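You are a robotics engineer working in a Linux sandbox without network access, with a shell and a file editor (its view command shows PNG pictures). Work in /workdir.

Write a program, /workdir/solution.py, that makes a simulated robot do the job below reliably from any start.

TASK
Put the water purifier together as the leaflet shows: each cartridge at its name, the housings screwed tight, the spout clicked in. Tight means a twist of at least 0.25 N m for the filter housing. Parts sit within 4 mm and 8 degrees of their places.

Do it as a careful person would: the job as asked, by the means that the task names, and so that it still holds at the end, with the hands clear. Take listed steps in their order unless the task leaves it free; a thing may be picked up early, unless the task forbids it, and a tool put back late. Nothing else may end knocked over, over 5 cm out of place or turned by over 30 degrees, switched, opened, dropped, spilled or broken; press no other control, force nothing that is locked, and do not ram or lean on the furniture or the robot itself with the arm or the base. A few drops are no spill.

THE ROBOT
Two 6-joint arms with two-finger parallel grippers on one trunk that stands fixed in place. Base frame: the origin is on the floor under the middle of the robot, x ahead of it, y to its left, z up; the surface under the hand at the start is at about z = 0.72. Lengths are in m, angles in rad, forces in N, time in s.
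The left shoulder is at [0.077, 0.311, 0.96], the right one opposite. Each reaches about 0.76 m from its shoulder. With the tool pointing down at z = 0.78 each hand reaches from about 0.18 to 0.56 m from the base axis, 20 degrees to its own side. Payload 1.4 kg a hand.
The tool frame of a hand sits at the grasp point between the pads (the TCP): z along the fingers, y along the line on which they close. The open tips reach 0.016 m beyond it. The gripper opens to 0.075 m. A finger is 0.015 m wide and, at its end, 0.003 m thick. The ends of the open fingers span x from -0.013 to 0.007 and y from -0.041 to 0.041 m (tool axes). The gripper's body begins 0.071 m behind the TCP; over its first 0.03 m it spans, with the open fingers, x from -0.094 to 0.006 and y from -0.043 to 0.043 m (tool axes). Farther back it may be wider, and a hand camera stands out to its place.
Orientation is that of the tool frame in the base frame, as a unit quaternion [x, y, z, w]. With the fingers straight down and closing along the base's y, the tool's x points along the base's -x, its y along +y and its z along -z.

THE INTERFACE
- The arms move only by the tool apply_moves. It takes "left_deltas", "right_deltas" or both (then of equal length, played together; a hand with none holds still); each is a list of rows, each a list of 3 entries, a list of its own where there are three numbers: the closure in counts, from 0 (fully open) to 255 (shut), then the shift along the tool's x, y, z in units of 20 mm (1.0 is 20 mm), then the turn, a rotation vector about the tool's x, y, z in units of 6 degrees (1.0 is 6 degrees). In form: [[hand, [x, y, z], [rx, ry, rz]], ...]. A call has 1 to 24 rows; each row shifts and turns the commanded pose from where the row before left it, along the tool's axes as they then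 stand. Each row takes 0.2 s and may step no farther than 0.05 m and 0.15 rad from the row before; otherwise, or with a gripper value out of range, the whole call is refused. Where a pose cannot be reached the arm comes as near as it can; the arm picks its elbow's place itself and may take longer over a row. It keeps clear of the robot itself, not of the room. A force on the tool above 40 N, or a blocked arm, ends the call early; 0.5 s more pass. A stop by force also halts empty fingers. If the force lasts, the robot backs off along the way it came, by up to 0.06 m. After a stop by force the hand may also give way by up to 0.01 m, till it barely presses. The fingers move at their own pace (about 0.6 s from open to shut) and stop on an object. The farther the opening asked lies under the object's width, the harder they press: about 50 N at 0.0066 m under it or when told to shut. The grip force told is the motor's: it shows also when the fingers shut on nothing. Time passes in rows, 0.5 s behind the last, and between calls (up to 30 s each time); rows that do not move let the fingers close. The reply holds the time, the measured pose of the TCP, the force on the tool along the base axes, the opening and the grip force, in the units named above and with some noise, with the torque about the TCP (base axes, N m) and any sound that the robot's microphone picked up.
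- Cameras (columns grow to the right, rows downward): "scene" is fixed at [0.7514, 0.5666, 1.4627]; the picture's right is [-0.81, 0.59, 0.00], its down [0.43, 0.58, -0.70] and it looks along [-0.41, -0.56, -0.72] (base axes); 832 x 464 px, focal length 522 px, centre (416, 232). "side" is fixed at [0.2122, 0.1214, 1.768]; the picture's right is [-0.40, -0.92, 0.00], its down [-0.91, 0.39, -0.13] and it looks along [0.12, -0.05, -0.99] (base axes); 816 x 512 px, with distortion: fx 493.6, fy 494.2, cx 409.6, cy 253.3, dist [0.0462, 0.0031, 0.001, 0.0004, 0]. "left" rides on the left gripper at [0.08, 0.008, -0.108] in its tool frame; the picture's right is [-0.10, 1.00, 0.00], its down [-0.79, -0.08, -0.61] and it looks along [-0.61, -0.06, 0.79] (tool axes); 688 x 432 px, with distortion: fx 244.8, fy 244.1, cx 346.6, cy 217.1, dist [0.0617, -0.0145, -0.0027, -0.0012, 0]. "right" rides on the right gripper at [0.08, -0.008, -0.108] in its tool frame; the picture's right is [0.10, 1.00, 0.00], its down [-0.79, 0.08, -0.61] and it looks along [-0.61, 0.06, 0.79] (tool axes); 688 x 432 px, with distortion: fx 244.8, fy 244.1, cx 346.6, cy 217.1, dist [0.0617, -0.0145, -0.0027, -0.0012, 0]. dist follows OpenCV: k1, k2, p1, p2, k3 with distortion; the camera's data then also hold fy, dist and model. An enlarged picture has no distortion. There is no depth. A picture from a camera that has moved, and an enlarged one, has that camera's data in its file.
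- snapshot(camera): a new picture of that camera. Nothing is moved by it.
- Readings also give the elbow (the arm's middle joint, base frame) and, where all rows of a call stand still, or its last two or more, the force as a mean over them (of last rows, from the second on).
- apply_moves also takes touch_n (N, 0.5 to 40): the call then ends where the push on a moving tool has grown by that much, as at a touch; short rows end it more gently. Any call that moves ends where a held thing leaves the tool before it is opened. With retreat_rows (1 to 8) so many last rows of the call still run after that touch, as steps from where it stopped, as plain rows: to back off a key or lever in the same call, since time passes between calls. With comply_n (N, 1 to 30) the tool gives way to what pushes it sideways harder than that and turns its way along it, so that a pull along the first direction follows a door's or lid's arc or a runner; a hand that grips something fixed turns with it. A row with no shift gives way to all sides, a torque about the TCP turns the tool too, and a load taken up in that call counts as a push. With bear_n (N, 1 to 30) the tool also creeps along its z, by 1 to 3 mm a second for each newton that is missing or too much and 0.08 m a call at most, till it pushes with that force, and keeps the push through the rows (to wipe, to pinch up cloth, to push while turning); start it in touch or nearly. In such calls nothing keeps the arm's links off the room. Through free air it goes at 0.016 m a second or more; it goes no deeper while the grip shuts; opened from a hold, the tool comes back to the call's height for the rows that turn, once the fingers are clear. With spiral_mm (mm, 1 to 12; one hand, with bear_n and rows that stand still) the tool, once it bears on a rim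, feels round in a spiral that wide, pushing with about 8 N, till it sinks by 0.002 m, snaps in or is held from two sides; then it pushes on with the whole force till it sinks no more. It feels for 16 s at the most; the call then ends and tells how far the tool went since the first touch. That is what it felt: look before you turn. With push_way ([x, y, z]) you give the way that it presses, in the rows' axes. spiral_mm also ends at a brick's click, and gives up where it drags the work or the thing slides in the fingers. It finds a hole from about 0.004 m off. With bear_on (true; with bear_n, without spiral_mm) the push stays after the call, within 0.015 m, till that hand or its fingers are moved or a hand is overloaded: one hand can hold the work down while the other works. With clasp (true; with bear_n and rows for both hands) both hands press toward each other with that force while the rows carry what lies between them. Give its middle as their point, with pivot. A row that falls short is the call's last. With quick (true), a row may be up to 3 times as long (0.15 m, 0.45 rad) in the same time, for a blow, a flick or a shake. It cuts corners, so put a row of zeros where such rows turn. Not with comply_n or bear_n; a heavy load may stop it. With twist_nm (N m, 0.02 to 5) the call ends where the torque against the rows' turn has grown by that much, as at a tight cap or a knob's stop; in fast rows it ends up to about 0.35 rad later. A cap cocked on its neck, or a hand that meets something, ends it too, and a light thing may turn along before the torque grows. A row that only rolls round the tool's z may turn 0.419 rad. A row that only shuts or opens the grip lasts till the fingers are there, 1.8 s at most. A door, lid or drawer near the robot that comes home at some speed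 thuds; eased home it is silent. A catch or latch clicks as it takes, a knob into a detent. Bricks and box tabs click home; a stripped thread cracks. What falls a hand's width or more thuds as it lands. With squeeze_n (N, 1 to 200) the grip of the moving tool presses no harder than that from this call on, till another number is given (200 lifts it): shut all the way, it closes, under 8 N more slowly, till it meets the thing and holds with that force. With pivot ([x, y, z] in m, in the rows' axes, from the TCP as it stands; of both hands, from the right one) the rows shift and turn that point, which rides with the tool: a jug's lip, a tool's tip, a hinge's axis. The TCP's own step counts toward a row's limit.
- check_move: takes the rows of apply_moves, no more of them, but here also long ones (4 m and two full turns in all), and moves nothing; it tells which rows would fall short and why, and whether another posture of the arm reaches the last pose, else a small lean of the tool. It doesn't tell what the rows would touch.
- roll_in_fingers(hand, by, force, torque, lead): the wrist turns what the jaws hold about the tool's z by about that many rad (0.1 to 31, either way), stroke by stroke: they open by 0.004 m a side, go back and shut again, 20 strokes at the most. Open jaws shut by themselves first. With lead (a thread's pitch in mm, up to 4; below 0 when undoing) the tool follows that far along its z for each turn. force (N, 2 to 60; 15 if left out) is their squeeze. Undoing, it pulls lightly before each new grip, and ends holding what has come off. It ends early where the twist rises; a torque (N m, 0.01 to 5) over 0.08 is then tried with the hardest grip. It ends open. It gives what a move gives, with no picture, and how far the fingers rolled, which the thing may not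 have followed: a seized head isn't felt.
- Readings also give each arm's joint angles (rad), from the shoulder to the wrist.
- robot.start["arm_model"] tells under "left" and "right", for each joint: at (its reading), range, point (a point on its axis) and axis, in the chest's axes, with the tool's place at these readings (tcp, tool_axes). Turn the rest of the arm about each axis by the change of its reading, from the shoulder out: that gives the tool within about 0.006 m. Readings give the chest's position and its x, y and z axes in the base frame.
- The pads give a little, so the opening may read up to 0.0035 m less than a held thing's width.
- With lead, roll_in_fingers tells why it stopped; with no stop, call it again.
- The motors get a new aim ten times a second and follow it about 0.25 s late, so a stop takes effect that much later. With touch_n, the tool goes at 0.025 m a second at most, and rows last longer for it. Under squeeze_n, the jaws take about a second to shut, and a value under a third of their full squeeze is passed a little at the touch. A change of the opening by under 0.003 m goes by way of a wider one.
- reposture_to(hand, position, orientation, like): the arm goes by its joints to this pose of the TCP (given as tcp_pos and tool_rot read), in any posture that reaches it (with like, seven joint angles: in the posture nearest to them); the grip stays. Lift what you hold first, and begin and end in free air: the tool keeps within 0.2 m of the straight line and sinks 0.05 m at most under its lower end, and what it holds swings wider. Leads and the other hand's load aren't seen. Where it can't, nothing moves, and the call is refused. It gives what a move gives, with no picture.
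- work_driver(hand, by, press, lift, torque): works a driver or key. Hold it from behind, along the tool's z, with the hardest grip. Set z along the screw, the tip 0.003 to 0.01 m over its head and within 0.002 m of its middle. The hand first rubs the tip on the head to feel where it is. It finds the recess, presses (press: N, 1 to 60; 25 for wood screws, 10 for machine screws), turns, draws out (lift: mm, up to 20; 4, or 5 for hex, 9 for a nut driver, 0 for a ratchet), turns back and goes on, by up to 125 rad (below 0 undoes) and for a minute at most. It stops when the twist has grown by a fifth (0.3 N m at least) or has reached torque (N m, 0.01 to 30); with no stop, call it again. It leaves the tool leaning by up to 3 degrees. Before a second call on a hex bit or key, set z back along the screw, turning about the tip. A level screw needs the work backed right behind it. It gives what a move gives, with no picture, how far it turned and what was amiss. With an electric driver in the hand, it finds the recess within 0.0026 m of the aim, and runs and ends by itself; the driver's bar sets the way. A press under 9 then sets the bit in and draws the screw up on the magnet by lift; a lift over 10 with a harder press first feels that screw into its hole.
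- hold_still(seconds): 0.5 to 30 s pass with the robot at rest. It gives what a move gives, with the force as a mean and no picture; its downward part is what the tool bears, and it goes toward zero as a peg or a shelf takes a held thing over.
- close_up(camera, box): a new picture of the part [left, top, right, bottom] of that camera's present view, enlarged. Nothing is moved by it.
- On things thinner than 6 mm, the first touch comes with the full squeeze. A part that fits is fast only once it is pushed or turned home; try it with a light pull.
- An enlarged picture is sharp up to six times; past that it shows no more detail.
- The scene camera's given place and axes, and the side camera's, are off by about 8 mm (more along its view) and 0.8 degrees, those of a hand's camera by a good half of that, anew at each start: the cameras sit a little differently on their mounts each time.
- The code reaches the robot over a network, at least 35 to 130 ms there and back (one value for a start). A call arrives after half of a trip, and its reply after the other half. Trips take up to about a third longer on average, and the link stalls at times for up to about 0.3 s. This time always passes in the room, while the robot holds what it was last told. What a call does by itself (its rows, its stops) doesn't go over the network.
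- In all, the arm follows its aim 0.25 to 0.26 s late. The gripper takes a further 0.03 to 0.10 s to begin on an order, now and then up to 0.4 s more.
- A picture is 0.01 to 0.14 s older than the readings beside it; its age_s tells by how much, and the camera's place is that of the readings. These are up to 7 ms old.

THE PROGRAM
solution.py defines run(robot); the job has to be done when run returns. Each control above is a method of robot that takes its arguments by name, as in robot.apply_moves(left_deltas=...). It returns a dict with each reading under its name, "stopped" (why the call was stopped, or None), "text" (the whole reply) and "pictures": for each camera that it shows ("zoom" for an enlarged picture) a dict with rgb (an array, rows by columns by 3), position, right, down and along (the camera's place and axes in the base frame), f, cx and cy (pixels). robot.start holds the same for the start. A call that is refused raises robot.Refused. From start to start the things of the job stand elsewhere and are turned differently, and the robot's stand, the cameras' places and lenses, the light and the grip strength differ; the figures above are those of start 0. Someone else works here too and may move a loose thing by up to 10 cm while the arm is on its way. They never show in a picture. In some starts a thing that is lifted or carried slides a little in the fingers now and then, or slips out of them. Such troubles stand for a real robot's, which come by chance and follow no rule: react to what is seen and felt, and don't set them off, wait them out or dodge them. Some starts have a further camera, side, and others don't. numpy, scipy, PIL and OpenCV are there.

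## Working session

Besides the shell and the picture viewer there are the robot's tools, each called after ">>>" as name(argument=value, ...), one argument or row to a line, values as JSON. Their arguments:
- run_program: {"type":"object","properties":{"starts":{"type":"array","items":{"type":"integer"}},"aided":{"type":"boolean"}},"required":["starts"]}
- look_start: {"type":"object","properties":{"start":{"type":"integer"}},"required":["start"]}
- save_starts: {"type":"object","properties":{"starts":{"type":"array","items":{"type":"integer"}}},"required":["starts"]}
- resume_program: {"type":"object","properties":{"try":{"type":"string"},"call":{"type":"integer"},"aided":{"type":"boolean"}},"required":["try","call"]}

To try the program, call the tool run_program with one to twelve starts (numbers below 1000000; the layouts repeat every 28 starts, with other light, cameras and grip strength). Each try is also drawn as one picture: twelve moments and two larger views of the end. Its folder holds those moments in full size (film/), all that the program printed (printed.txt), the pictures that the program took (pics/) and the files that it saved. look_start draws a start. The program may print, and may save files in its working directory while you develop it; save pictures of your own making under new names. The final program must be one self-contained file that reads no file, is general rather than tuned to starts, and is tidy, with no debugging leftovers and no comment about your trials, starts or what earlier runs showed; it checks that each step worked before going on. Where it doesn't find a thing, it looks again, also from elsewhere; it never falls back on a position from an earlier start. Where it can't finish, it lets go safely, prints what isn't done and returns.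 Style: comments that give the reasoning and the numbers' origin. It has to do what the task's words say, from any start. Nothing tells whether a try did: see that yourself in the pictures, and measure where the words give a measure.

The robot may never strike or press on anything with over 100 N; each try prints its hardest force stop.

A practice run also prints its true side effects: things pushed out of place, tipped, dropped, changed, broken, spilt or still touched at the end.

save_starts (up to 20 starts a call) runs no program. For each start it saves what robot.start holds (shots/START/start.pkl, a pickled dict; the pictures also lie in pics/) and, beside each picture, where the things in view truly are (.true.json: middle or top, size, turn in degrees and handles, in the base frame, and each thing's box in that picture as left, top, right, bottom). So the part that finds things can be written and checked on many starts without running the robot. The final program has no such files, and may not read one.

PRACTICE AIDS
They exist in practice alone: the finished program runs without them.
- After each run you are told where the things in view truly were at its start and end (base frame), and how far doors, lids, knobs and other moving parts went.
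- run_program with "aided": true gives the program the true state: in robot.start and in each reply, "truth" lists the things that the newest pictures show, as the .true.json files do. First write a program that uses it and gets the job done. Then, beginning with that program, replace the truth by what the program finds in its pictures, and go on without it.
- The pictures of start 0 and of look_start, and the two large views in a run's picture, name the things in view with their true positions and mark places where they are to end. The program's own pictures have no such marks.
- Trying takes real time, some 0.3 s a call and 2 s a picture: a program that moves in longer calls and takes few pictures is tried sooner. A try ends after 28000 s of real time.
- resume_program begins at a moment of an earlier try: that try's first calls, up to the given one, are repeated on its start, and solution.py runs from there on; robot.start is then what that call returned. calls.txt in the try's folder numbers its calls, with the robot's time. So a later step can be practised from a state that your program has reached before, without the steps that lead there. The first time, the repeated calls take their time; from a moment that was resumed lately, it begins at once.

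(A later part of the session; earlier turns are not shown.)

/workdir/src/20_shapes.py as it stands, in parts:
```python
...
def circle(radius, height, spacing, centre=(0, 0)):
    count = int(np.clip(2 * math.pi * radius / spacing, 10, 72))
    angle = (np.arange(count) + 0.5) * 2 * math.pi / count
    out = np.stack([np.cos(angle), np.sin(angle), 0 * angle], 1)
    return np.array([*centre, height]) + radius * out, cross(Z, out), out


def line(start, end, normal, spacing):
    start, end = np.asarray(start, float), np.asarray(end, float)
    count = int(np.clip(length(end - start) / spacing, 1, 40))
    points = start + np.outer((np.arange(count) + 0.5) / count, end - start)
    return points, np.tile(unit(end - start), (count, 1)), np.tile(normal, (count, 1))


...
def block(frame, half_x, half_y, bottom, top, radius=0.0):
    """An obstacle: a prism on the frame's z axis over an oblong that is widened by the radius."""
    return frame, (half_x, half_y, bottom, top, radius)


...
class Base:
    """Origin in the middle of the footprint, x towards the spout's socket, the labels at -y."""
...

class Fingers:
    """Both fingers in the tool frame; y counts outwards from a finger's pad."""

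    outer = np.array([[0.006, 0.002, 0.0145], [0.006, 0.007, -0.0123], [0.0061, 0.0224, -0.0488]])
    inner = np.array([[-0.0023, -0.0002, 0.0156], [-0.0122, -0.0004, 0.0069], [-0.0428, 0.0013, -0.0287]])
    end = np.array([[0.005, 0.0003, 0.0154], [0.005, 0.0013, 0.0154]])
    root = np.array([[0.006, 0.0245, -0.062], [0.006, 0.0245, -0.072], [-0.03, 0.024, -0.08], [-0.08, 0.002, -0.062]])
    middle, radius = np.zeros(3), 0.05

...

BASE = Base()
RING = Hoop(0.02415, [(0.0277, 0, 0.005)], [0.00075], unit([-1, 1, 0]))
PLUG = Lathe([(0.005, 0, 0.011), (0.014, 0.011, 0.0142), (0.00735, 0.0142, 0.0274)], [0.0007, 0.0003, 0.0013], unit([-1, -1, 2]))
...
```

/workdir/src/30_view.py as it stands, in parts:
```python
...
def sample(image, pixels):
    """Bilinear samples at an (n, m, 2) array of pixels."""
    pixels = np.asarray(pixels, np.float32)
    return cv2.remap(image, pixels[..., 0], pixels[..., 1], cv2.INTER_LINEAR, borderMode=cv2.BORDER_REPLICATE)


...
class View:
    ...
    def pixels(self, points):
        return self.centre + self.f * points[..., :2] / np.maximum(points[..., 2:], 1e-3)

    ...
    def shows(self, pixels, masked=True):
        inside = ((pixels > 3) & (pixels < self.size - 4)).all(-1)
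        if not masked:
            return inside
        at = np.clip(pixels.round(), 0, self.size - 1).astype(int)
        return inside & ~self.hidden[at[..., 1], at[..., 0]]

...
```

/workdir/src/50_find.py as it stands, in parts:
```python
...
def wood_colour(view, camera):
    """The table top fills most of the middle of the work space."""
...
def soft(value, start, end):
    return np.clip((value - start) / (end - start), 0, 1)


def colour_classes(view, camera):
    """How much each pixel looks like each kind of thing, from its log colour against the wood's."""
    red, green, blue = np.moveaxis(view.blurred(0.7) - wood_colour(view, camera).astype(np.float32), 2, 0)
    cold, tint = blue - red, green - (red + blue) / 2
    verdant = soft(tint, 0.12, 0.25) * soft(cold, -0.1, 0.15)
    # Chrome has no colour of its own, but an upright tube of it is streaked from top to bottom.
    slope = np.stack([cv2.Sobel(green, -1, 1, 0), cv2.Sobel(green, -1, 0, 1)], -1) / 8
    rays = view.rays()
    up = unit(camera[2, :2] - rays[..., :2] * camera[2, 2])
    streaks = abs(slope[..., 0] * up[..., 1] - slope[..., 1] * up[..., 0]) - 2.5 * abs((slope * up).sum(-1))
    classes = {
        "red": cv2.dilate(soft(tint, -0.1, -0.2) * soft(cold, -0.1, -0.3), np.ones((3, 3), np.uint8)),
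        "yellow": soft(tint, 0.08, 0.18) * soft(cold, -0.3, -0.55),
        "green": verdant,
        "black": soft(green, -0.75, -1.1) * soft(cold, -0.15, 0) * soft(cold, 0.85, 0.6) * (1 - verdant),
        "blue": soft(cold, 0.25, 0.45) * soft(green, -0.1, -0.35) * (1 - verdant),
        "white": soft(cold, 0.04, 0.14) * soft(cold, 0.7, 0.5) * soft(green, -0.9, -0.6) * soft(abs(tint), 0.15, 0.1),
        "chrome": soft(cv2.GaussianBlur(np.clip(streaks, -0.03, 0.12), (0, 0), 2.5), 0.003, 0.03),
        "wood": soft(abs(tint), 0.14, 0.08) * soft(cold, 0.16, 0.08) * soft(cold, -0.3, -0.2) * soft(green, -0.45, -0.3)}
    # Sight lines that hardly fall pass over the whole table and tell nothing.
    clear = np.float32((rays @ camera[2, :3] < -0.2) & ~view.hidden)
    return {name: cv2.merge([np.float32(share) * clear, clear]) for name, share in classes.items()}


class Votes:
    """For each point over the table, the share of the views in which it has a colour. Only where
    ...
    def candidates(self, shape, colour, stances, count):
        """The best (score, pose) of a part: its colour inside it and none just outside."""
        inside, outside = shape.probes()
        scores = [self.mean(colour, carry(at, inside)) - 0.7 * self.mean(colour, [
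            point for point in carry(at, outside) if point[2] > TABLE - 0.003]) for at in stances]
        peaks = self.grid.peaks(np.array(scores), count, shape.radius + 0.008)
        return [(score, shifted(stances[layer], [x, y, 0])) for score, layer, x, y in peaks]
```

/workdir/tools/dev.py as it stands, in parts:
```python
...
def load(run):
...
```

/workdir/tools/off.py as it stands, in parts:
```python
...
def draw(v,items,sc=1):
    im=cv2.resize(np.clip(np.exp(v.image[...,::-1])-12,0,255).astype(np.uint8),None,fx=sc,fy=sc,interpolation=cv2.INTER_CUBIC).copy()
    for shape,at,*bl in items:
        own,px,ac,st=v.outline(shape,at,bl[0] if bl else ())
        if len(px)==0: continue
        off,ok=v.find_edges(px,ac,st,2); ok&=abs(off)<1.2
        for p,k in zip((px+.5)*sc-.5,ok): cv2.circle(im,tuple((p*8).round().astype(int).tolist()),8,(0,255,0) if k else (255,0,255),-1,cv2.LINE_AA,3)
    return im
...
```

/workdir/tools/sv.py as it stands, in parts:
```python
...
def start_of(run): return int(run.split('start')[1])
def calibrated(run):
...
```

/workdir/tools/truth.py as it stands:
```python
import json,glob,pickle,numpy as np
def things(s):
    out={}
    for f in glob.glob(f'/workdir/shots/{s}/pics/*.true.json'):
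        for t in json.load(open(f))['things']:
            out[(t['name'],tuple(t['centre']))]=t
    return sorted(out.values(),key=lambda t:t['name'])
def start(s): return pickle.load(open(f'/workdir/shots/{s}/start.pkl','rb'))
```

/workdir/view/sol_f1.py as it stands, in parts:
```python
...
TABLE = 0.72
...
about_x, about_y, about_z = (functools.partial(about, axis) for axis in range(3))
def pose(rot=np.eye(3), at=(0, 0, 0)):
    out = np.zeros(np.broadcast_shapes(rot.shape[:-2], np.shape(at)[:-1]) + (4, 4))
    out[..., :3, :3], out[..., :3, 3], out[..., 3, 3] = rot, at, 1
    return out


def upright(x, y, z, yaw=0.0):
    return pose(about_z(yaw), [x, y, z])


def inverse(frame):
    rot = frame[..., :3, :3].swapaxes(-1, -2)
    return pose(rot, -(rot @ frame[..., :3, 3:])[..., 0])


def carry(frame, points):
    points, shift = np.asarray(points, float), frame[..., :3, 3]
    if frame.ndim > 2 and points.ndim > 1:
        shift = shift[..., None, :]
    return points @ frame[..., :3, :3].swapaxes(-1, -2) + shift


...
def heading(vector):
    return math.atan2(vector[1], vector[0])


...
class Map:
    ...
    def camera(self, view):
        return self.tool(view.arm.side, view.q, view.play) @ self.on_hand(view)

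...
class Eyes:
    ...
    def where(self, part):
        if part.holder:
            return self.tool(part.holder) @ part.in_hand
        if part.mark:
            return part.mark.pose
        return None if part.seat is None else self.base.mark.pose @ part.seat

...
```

```bash
cd /workdir; export OMP_NUM_THREADS=1; python3 - <<'E'
import sys; sys.path.insert(0,'tools')
from truth import things
for s in range(14):
    for t in things(s):
        if not any(k in t['name'] for k in ('cartridge','plug','housing','base','spout','ring')) or 'board' in t['name']: print(s,t['name'],t['centre'],t.get('size'),t['yaw'],t['tilt'],t['foot_top_z'])
E
cat > view/l1.py <<'E'
exec(open('/workdir/tools/sv.py').read())
ims=[]
for run in sys.argv[1:]:
    J,V,G,T=calibrated(run); t=[t for t in T if 'leaflet' in t['name'] or 'instr' in t['name'] or 'stand' in t['name']]
    t=min(t,key=lambda t:abs(t['centre'][1])); F=G@upright(*t['centre'][:2],.72,np.radians(t['yaw']))
    for v in V:
        C=inverse(J.chart.camera(v))@F; im=draw(v,[])
        P=np.array([[x,y,z] for x in (-.21,.21) for y,z in ((-.0965,0),(.0965,0),(0,.265))]); u=v.pixels(carry(C,P))
        if v.shows(u).sum()<2: continue
        for p in u: cv2.circle(im,tuple(np.clip(p,-999,9999).round().astype(int).tolist()),3,(0,0,255),-1)
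        ims.append(im)
cv2.imwrite('/workdir/view/m.png',np.vstack([np.hstack(ims[i:i+3]) for i in range(0,min(len(ims)-2,9),3)]))
E
python3 view/l1.py 011_start4 011_start7 011_start11
```

```text
0 housing board [0.417, -0.299, 0.736] [0.18, 0.27, 0.032] -94.0 0 [0.72, 0.752]
0 side rail [0.44, 0.611, 0.742] [0.314, 0.022, 0.012] 0.0 0 [0.736, 0.748]
1 side rail [0.39, 0.511, 0.742] [0.314, 0.022, 0.012] 0.0 0 [0.736, 0.748]
1 side rail [0.39, 0.565, 0.742] [0.314, 0.022, 0.012] 0.0 0 [0.736, 0.748]
2 corner post [0.355, 0.695, 0.793] [0.014, 0.014, 0.127] -90.0 0 [0.73, 0.857]
2 post cap [0.355, 0.632, 0.737] [0.02, 0.02, 0.019] -90.0 0 [0.728, 0.747]
3 housing board [0.467, -0.324, 0.736] [0.18, 0.27, 0.032] -103.0 0 [0.72, 0.752]
3 side rail [0.49, 0.611, 0.742] [0.314, 0.022, 0.012] 0.0 0 [0.736, 0.748]
4 corner post [0.305, 0.645, 0.793] [0.014, 0.014, 0.127] -90.0 0 [0.73, 0.857]
4 post cap [0.305, 0.582, 0.737] [0.02, 0.02, 0.019] -90.0 0 [0.728, 0.747]
5 corner post [0.355, 0.795, 0.793] [0.014, 0.014, 0.127] -90.0 0 [0.73, 0.857]
5 post cap [0.355, 0.732, 0.737] [0.02, 0.02, 0.019] -90.0 0 [0.728, 0.747]
6 cartridge board [0.466, 0.341, 0.731] [0.21, 0.27, 0.022] -89.0 0 [0.72, 0.742]
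6 housing board [0.477, -0.281, 0.736] [0.18, 0.27, 0.032] -88.0 0 [0.72, 0.752]
7 cartridge board [0.375, 0.22, 0.731] [0.21, 0.27, 0.022] -90.0 0 [0.72, 0.742]
7 housing board [0.389, -0.387, 0.736] [0.18, 0.27, 0.032] -84.0 0 [0.72, 0.752]
8 cartridge board [0.411, 0.368, 0.731] [0.21, 0.27, 0.022] -91.0 0 [0.72, 0.742]
8 housing board [0.45, -0.281, 0.736] [0.18, 0.27, 0.032] -95.0 0 [0.72, 0.752]
9 cartridge board [0.441, 0.222, 0.731] [0.21, 0.27, 0.022] -87.0 0 [0.72, 0.742]
9 housing board [0.501, -0.392, 0.736] [0.18, 0.27, 0.032] -71.0 0 [0.72, 0.752]
10 housing board [0.379, -0.275, 0.736] [0.18, 0.27, 0.032] -101.0 0 [0.72, 0.752]
10 tea packet [0.43, -0.54, 0.731] [0.07, 0.05, 0.022] -82.0 0 [0.72, 0.742]
11 cartridge board [0.36, 0.155, 0.731] [0.21, 0.27, 0.022] -87.0 0 [0.72, 0.742]
11 housing board [0.373, -0.449, 0.736] [0.18, 0.27, 0.032] -92.0 0 [0.72, 0.752]
12 corner post [0.355, 0.695, 0.793] [0.014, 0.014, 0.127] -90.0 0 [0.73, 0.857]
12 post cap [0.355, 0.632, 0.737] [0.02, 0.02, 0.019] -90.0 0 [0.728, 0.747]
13 cartridge board [0.366, 0.264, 0.731] [0.21, 0.27, 0.022] -88.0 0 [0.72, 0.742]
13 housing board [0.35, -0.377, 0.736] [0.18, 0.27, 0.032] -74.0 0 [0.72, 0.752]Traceback (most recent call last):
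  File "/workdir/view/l1.py", line 5, in <module>
    t=min(t,key=lambda t:abs(t['centre'][1])); F=G@upright(*t['centre'][:2],.72,np.radians(t['yaw']))
ValueError: min() iterable argument is empty
```

View /workdir/view/m.png

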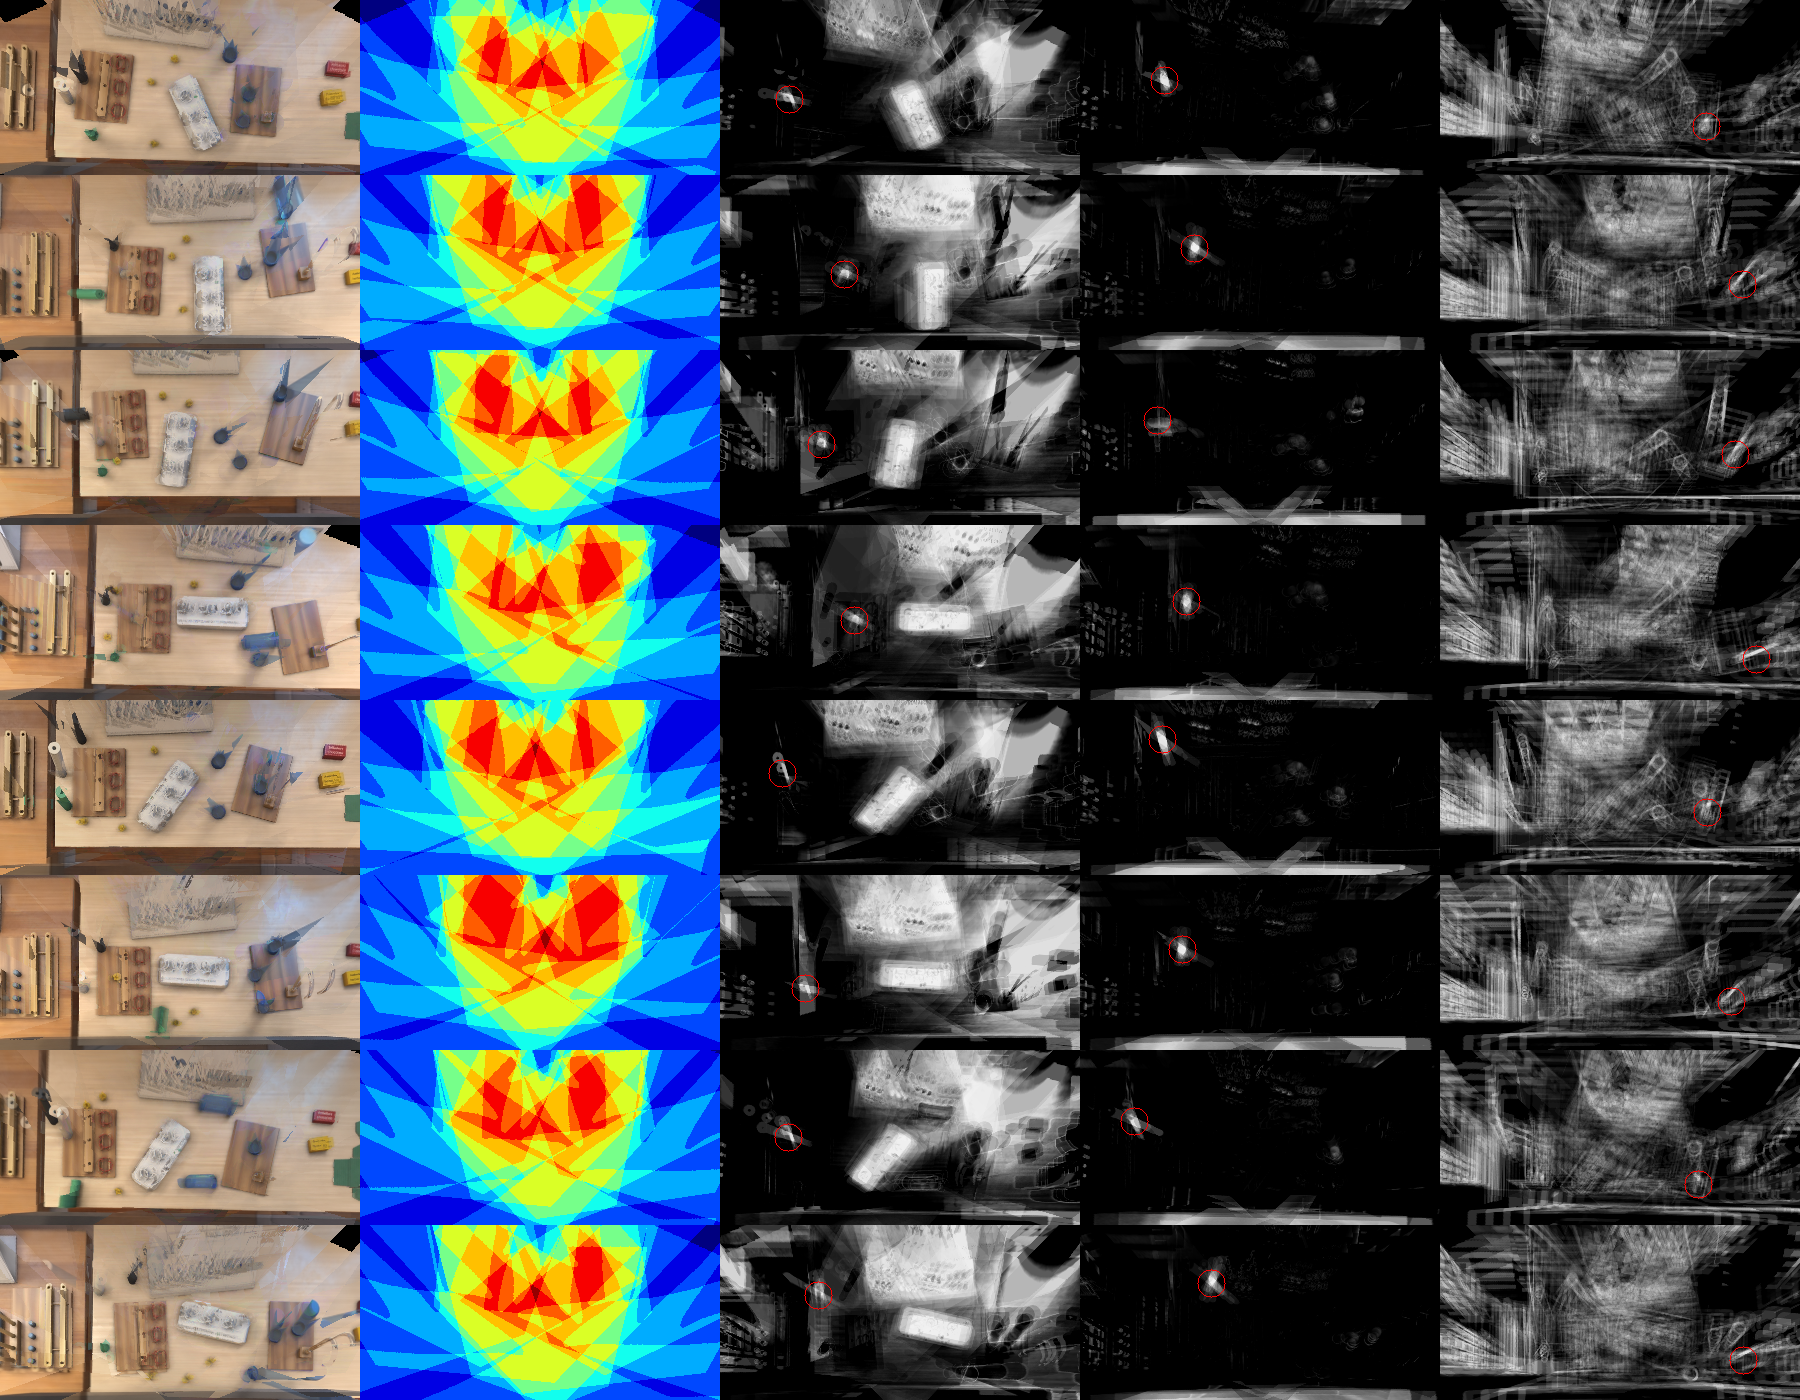

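```bash
cd /workdir; export OMP_NUM_THREADS=1; python3 - <<'E'
import pickle,glob
seen={}
for f in sorted(glob.glob('runs/*/log.pkl')):
    s=int(f.split('start')[1].split('/')[0])%28
    try: L=pickle.load(open(f,'rb'))
    except Exception as e: continue
    for l in L:
        if l and isinstance(l.get('res'),dict):
            for t in l['res'].get('truth') or []:
                if not any(k in t['name'] for k in ('cartridge','plug','housing','base','spout','ring','rail','post')): seen.setdefault((s,t['name']),t)
for k in sorted(seen): t=seen[k]; print(k,t['centre'],t['size'],t['yaw'],t['foot_top_z'])
E
grep -il leaflet runs/*/printed.txt shots/*/pics/*.json | head
```

```text
(0, 'tea packet') [0.43, -0.59, 0.731] [0.07, 0.05, 0.022] -82.0 [0.72, 0.742]
(0, 'water purifier leaflet') [0.736, 0.088, 0.853] [0.42, 0.193, 0.265] -96.0 [0.72, 0.985]
(4, 'water purifier leaflet') [0.761, -0.197, 0.853] [0.42, 0.193, 0.265] -94.0 [0.72, 0.985]
(5, 'tea packet') [0.48, -0.59, 0.731] [0.07, 0.05, 0.022] -82.0 [0.72, 0.742]
(6, 'tea packet') [0.43, -0.54, 0.731] [0.07, 0.05, 0.022] -82.0 [0.72, 0.742]
(6, 'water purifier leaflet') [0.738, 0.095, 0.853] [0.42, 0.193, 0.265] -90.0 [0.72, 0.985]
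(7, 'tea packet') [0.38, -0.69, 0.731] [0.07, 0.05, 0.022] -82.0 [0.72, 0.742]
(7, 'water purifier leaflet') [0.656, -0.012, 0.853] [0.42, 0.193, 0.265] -84.0 [0.72, 0.985]
(8, 'tea packet') [0.43, -0.54, 0.731] [0.07, 0.05, 0.022] -82.0 [0.72, 0.742]
(8, 'water purifier leaflet') [0.735, 0.106, 0.853] [0.42, 0.193, 0.265] -93.0 [0.72, 0.985]
(10, 'tea packet') [0.43, -0.54, 0.731] [0.07, 0.05, 0.022] -82.0 [0.72, 0.742]
(10, 'water purifier leaflet') [0.694, -0.04, 0.853] [0.42, 0.193, 0.265] -94.0 [0.72, 0.985]
(11, 'tea packet') [0.38, -0.74, 0.731] [0.07, 0.05, 0.022] -82.0 [0.72, 0.742]
(11, 'water purifier leaflet') [0.64, -0.083, 0.853] [0.42, 0.193, 0.265] -84.0 [0.72, 0.985]
```

```bash
cd /workdir; export OMP_NUM_THREADS=1; cat >> tools/sv.py <<'E'
LEAF={0:(.736,.088,-96),4:(.761,-.197,-94),6:(.738,.095,-90),7:(.656,-.012,-84),8:(.735,.106,-93),10:(.694,-.04,-94),11:(.64,-.083,-84)}
E
cat > view/l1.py <<'E'
exec(open('/workdir/tools/sv.py').read())
ims=[]
for run in sys.argv[1:]:
    J,V,G,T=calibrated(run); x,y,a=LEAF[start_of(run)]; F=G@upright(x,y,.72,np.radians(a))
    for v in V:
        C=inverse(J.chart.camera(v))@F; im=draw(v,[])
        P=np.array([[x,y,z] for x in (-.21,.21) for y,z in ((-.0965,0),(.0965,0),(0,.265))]); u=v.pixels(carry(C,P))
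        if v.shows(u).sum()<2: continue
        for p in u: cv2.circle(im,tuple(np.clip(p,-999,9999).round().astype(int).tolist()),3,(0,0,255),-1)
        ims.append(im)
cv2.imwrite('/workdir/view/m.png',np.vstack([np.hstack(ims[i:i+3]) for i in range(0,min(len(ims)-2,9),3)]))
E
python3 view/l1.py 011_start7 011_start11
```

```text
(no output)
```

View /workdir/view/m.png

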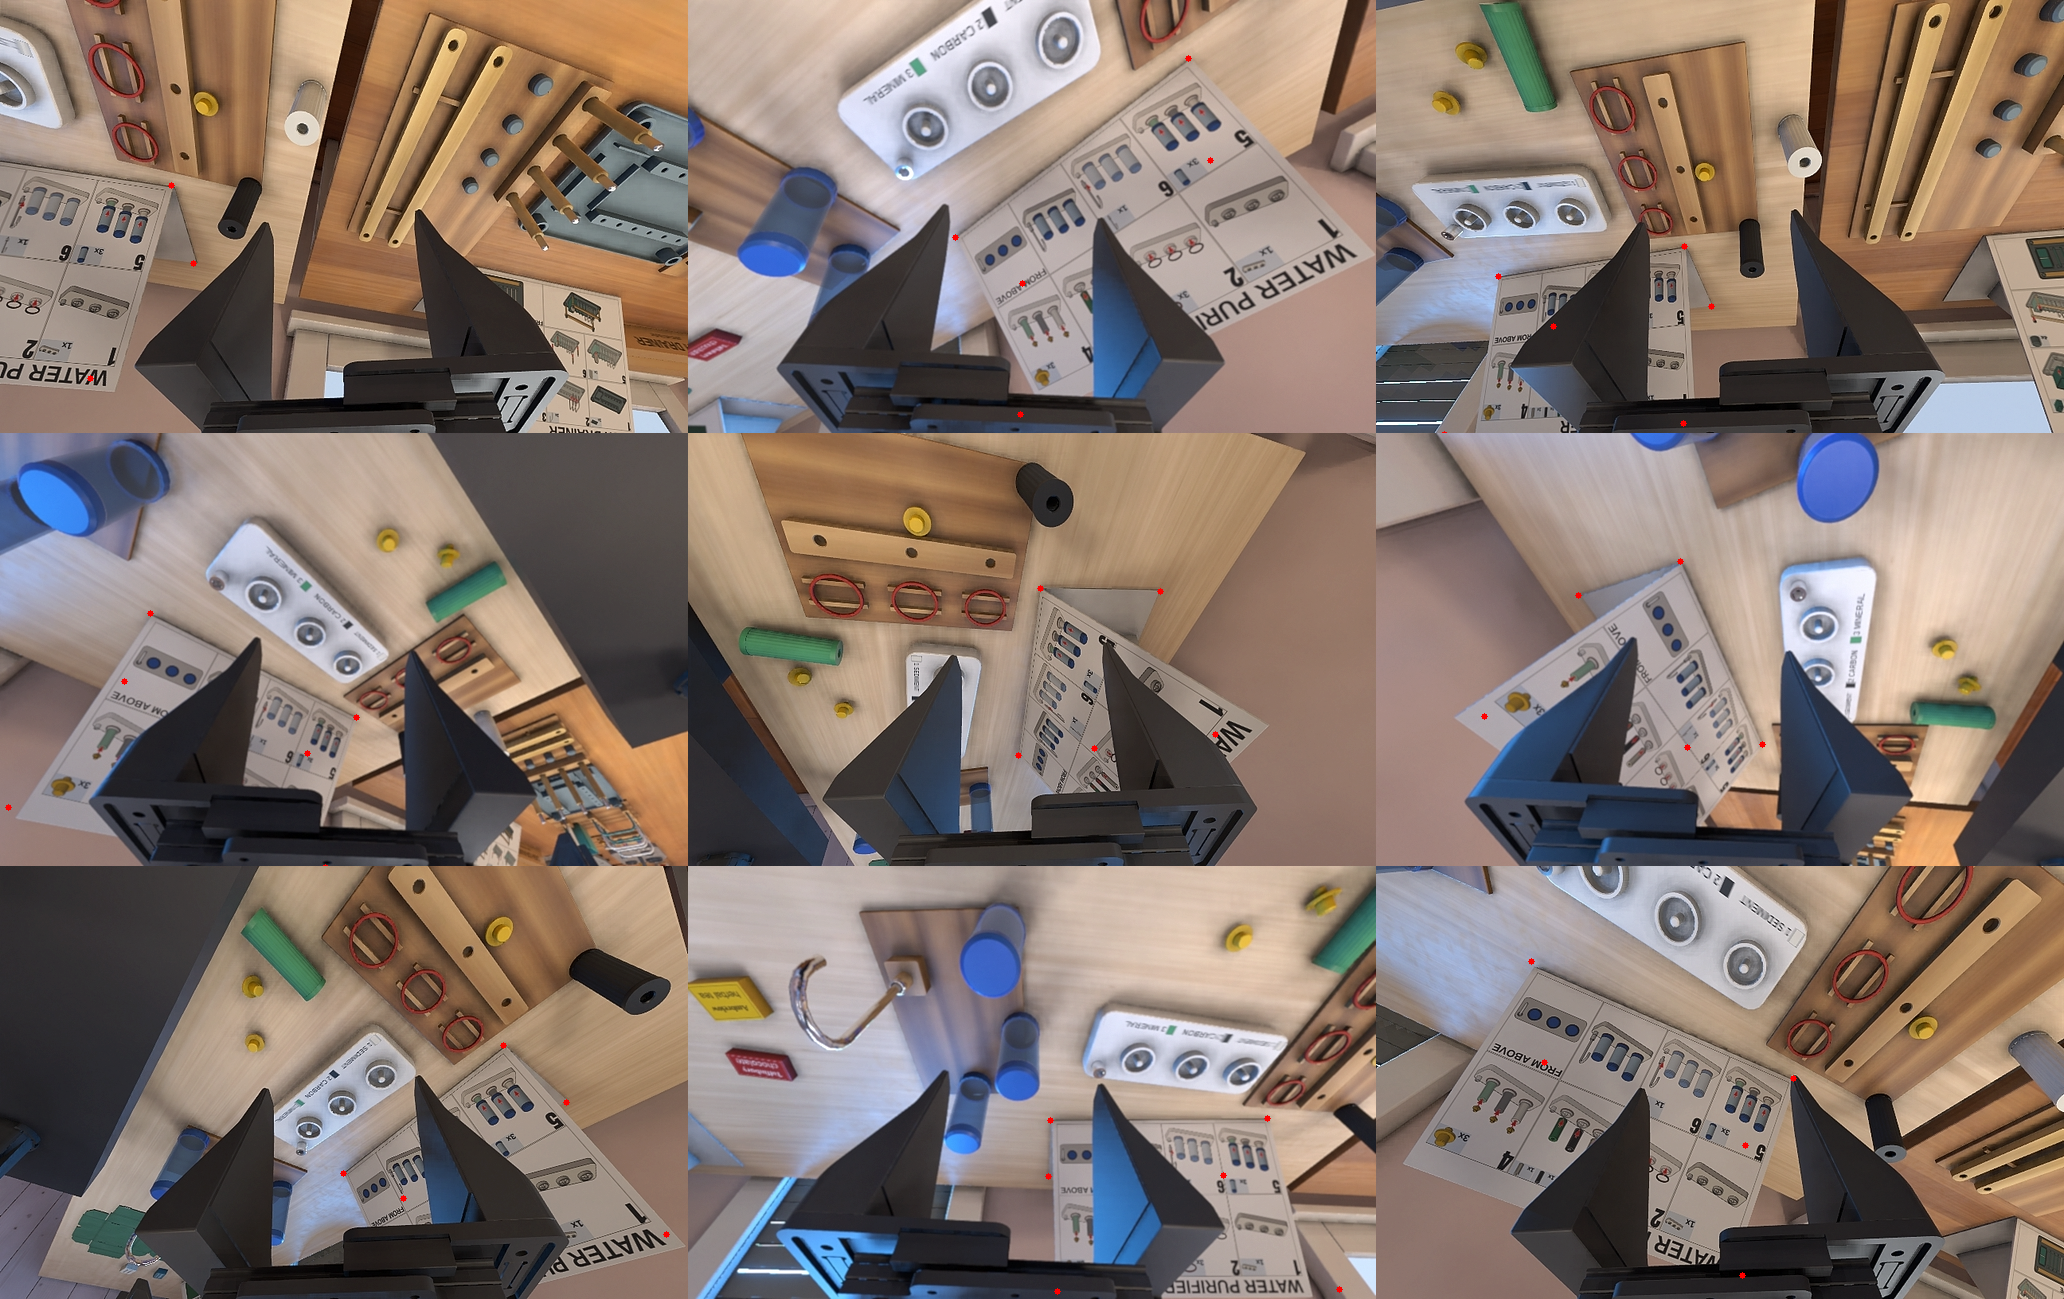

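```bash
cd /workdir; export OMP_NUM_THREADS=1; cat > view/l2.py <<'E'
exec(open('/workdir/tools/sv.py').read())
import warnings; warnings.simplefilter('ignore')
ims=[]
for run in sys.argv[1:]:
    J,V,G,T=calibrated(run); x,y,a=LEAF[start_of(run)]; F=G@upright(x,y,.72,np.radians(a))@pose(about_x(math.asin(.265/.297)),[0,-.0965,0])
    u,w=np.meshgrid(np.arange(-.25,.25,.001),np.arange(.33,-.04,-.001)); A=[]
    for v in V:
        C=J.chart.camera(v); P=carry(inverse(C)@F,np.stack([u,w,0*u],-1).reshape(-1,3)).reshape(*u.shape,3); px=v.pixels(P)
        A.append(np.where((v.shows(px)&(P[...,2]>.05))[...,None],sample(v.image,px)-wood_colour(v,C),np.nan))
        m=np.nanmedian(A[-1][200:320,50:450].reshape(-1,3),0); print('%.2f/%.2f/%.2f'%(m[1],m[2]-m[0],m[1]-(m[0]+m[2])/2),end=' ')
    print()
    ims.append(np.nan_to_num(np.clip(np.exp(np.nanmedian(A,0))*[220,190,160],0,255))[...,::-1].astype(np.uint8))
cv2.imwrite('/workdir/view/m.png',np.vstack([np.hstack(ims[i:i+3]) for i in (0,3)]))
E
python3 view/l2.py 011_start{0,4,7,8,10,11}
```

```text
-0.27/0.12/-0.02 -0.14/0.08/-0.01 -0.20/0.09/-0.01 -0.19/0.09/-0.02 -0.16/0.12/-0.01 -0.17/0.10/-0.01 -0.06/0.10/-0.01 -0.11/0.07/-0.00 -0.10/0.12/-0.01 -0.09/0.05/-0.00 
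0.04/0.40/-0.05 -0.10/0.21/-0.04 -0.14/0.23/-0.03 -0.14/0.21/-0.05 -0.25/0.15/-0.04 -0.19/0.17/-0.03 -0.18/0.16/-0.03 -0.19/0.18/-0.04 -0.09/0.25/-0.02 -0.23/0.16/-0.04 
0.03/0.37/-0.05 -0.06/0.10/-0.01 -0.06/0.19/-0.02 -0.11/0.14/-0.01 -0.07/0.23/-0.02 -0.12/0.17/-0.02 -0.10/0.16/-0.02 -0.12/0.15/-0.02 -0.05/0.20/-0.02 -0.07/0.12/-0.02 
-0.15/0.15/-0.02 -0.18/0.10/-0.02 -0.21/0.09/-0.01 -0.22/0.10/-0.01 -0.19/0.12/-0.02 -0.22/0.12/-0.02 -0.13/0.10/-0.01 -0.18/0.07/-0.01 -0.07/0.13/-0.01 -0.13/0.07/-0.01 
-0.15/0.15/-0.01 -0.19/0.12/-0.02 -0.28/0.20/-0.03 -0.21/0.13/-0.03 -0.22/0.13/-0.02 -0.23/0.12/-0.02 -0.23/0.17/-0.02 -0.27/0.14/-0.04 -0.16/0.18/-0.02 -0.26/0.09/-0.02 
-0.03/0.37/-0.05 -0.14/0.12/-0.01 -0.09/0.24/-0.02 -0.16/0.12/-0.01 -0.16/0.21/-0.03 -0.21/0.15/-0.02 -0.10/0.18/-0.01 -0.14/0.12/-0.00 -0.03/0.23/-0.02 -0.10/0.08/-0.01 
```

View /workdir/view/m.png

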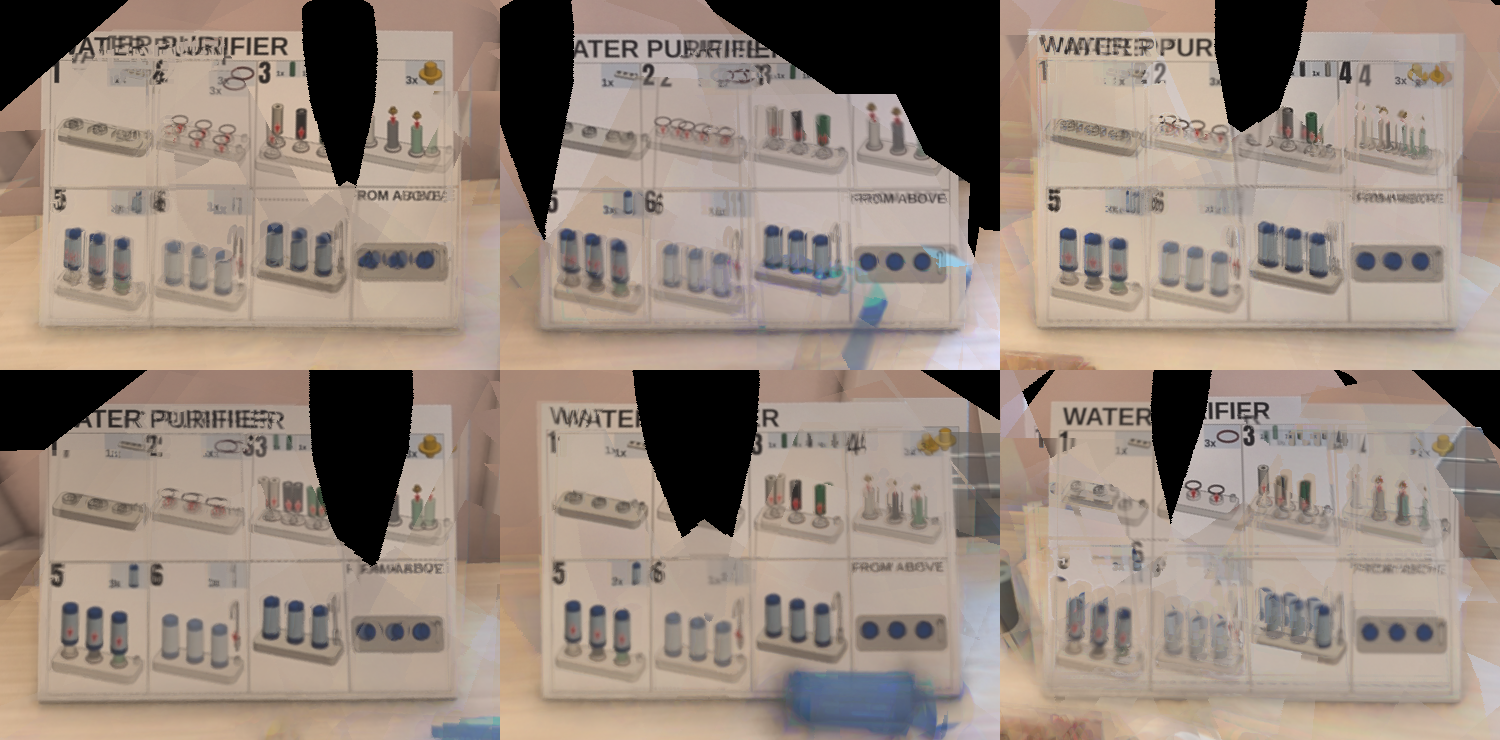

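```bash
cd /workdir; export OMP_NUM_THREADS=1; python3 - <<'E'
s=open('src/20_shapes.py').read()
s=s.replace('''class Fingers:''','''class Leaflet:
    """An A3 sheet that leans back on a stand; origin in the middle of its lower edge, y to the back."""

    sheet, radius = pose(about_x(-0.468)), 0.2

    def blocks(self, at):
        return [block(at @ self.sheet @ pose(at=Y * 0.04), 0.21, 0.04, -0.02, 0.302, 0.004)]

    def probes(self):
        """The drawings of its two rows of panels; its blank lower strip and the table beside it."""
        drawings = [[x + dx, 0, z] for x in (-0.152, -0.051, 0.051, 0.152) for dx in (-0.025, 0, 0.025)
                    for z in (0.055, 0.08, 0.19)]
        blank = [[x, 0, z] for x in (-0.235, 0.235) for z in (0.03, 0.055, 0.08)] + [
            [x, 0, z] for x in (-0.03, 0.07, 0.13, 0.17) for z in (0.022, 0.115)]
        return carry(self.sheet, drawings), np.vstack([carry(self.sheet, blank), line([-0.2, -0.02, 0], [0.2, -0.02, 0], Z, 0.04)[0]])


class Fingers:''')
s=s.replace("BASE = Base()\n","BASE, LEAFLET = Base(), Leaflet()\n")
open('src/20_shapes.py','w').write(s)
s=open('src/50_find.py').read()
s=s.replace('''        "wood": soft''','''        "ink": soft(cv2.dilate(np.hypot(slope[..., 0], slope[..., 1]), np.ones((5, 5), np.uint8)), 0.03, 0.08),
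        "wood": soft''')
open('src/50_find.py','w').write(s)
E
cat > view/l3.py <<'E'
exec(open('/workdir/tools/sv.py').read())
for run in sys.argv[1:]:
    J,V,G,T=calibrated(run); x,y,a=LEAF[start_of(run)]; F=G@upright(x,y,.72,np.radians(a))@pose(at=[0,-.0965,0])
    W=Votes(V,[J.chart.camera(v) for v in V])
    for sc,at in W.candidates(LEAFLET,'ink',[upright(0,0,TABLE,y) for y in np.radians(np.arange(-114,-65,3))],2):
        e=inverse(F)@at; print(run,'%.2f'%sc,e[:2,3]*1e3,np.degrees(heading(e[:3,0])).round(),end=' | ')
    print()
E
python3 view/l3.py 011_start{0,4,6,7,8,10,11}
```

```text
011_start0 0.67 [ 5.   -6.88] 1.0 | 011_start0 0.46 [-388.83 -424.65] 10.0 | 
011_start4 0.66 [ -3.98 -12.51] 2.0 | 011_start4 0.47 [-657.64 -465.56] -1.0 | 
011_start6 0.72 [-9.68 -3.01] 1.0 | 011_start6 0.45 [-465.83 -379.72] -2.0 | 
011_start7 0.72 [ 6.07 -3.99] 0.0 | 011_start7 0.47 [-598.48 -296.57] -12.0 | 
011_start8 0.70 [ 1.93 -5.35] 1.0 | 011_start8 0.47 [-363.96 -410.56] 1.0 | 
011_start10 0.60 [ 3.11 -5.22] 2.0 | 011_start10 0.37 [-503.15 -377.49] 5.0 | 
011_start11 0.65 [-9.52  4.49] -1.0 | 011_start11 0.44 [-642.66 -248.71] -19.0 | 
```

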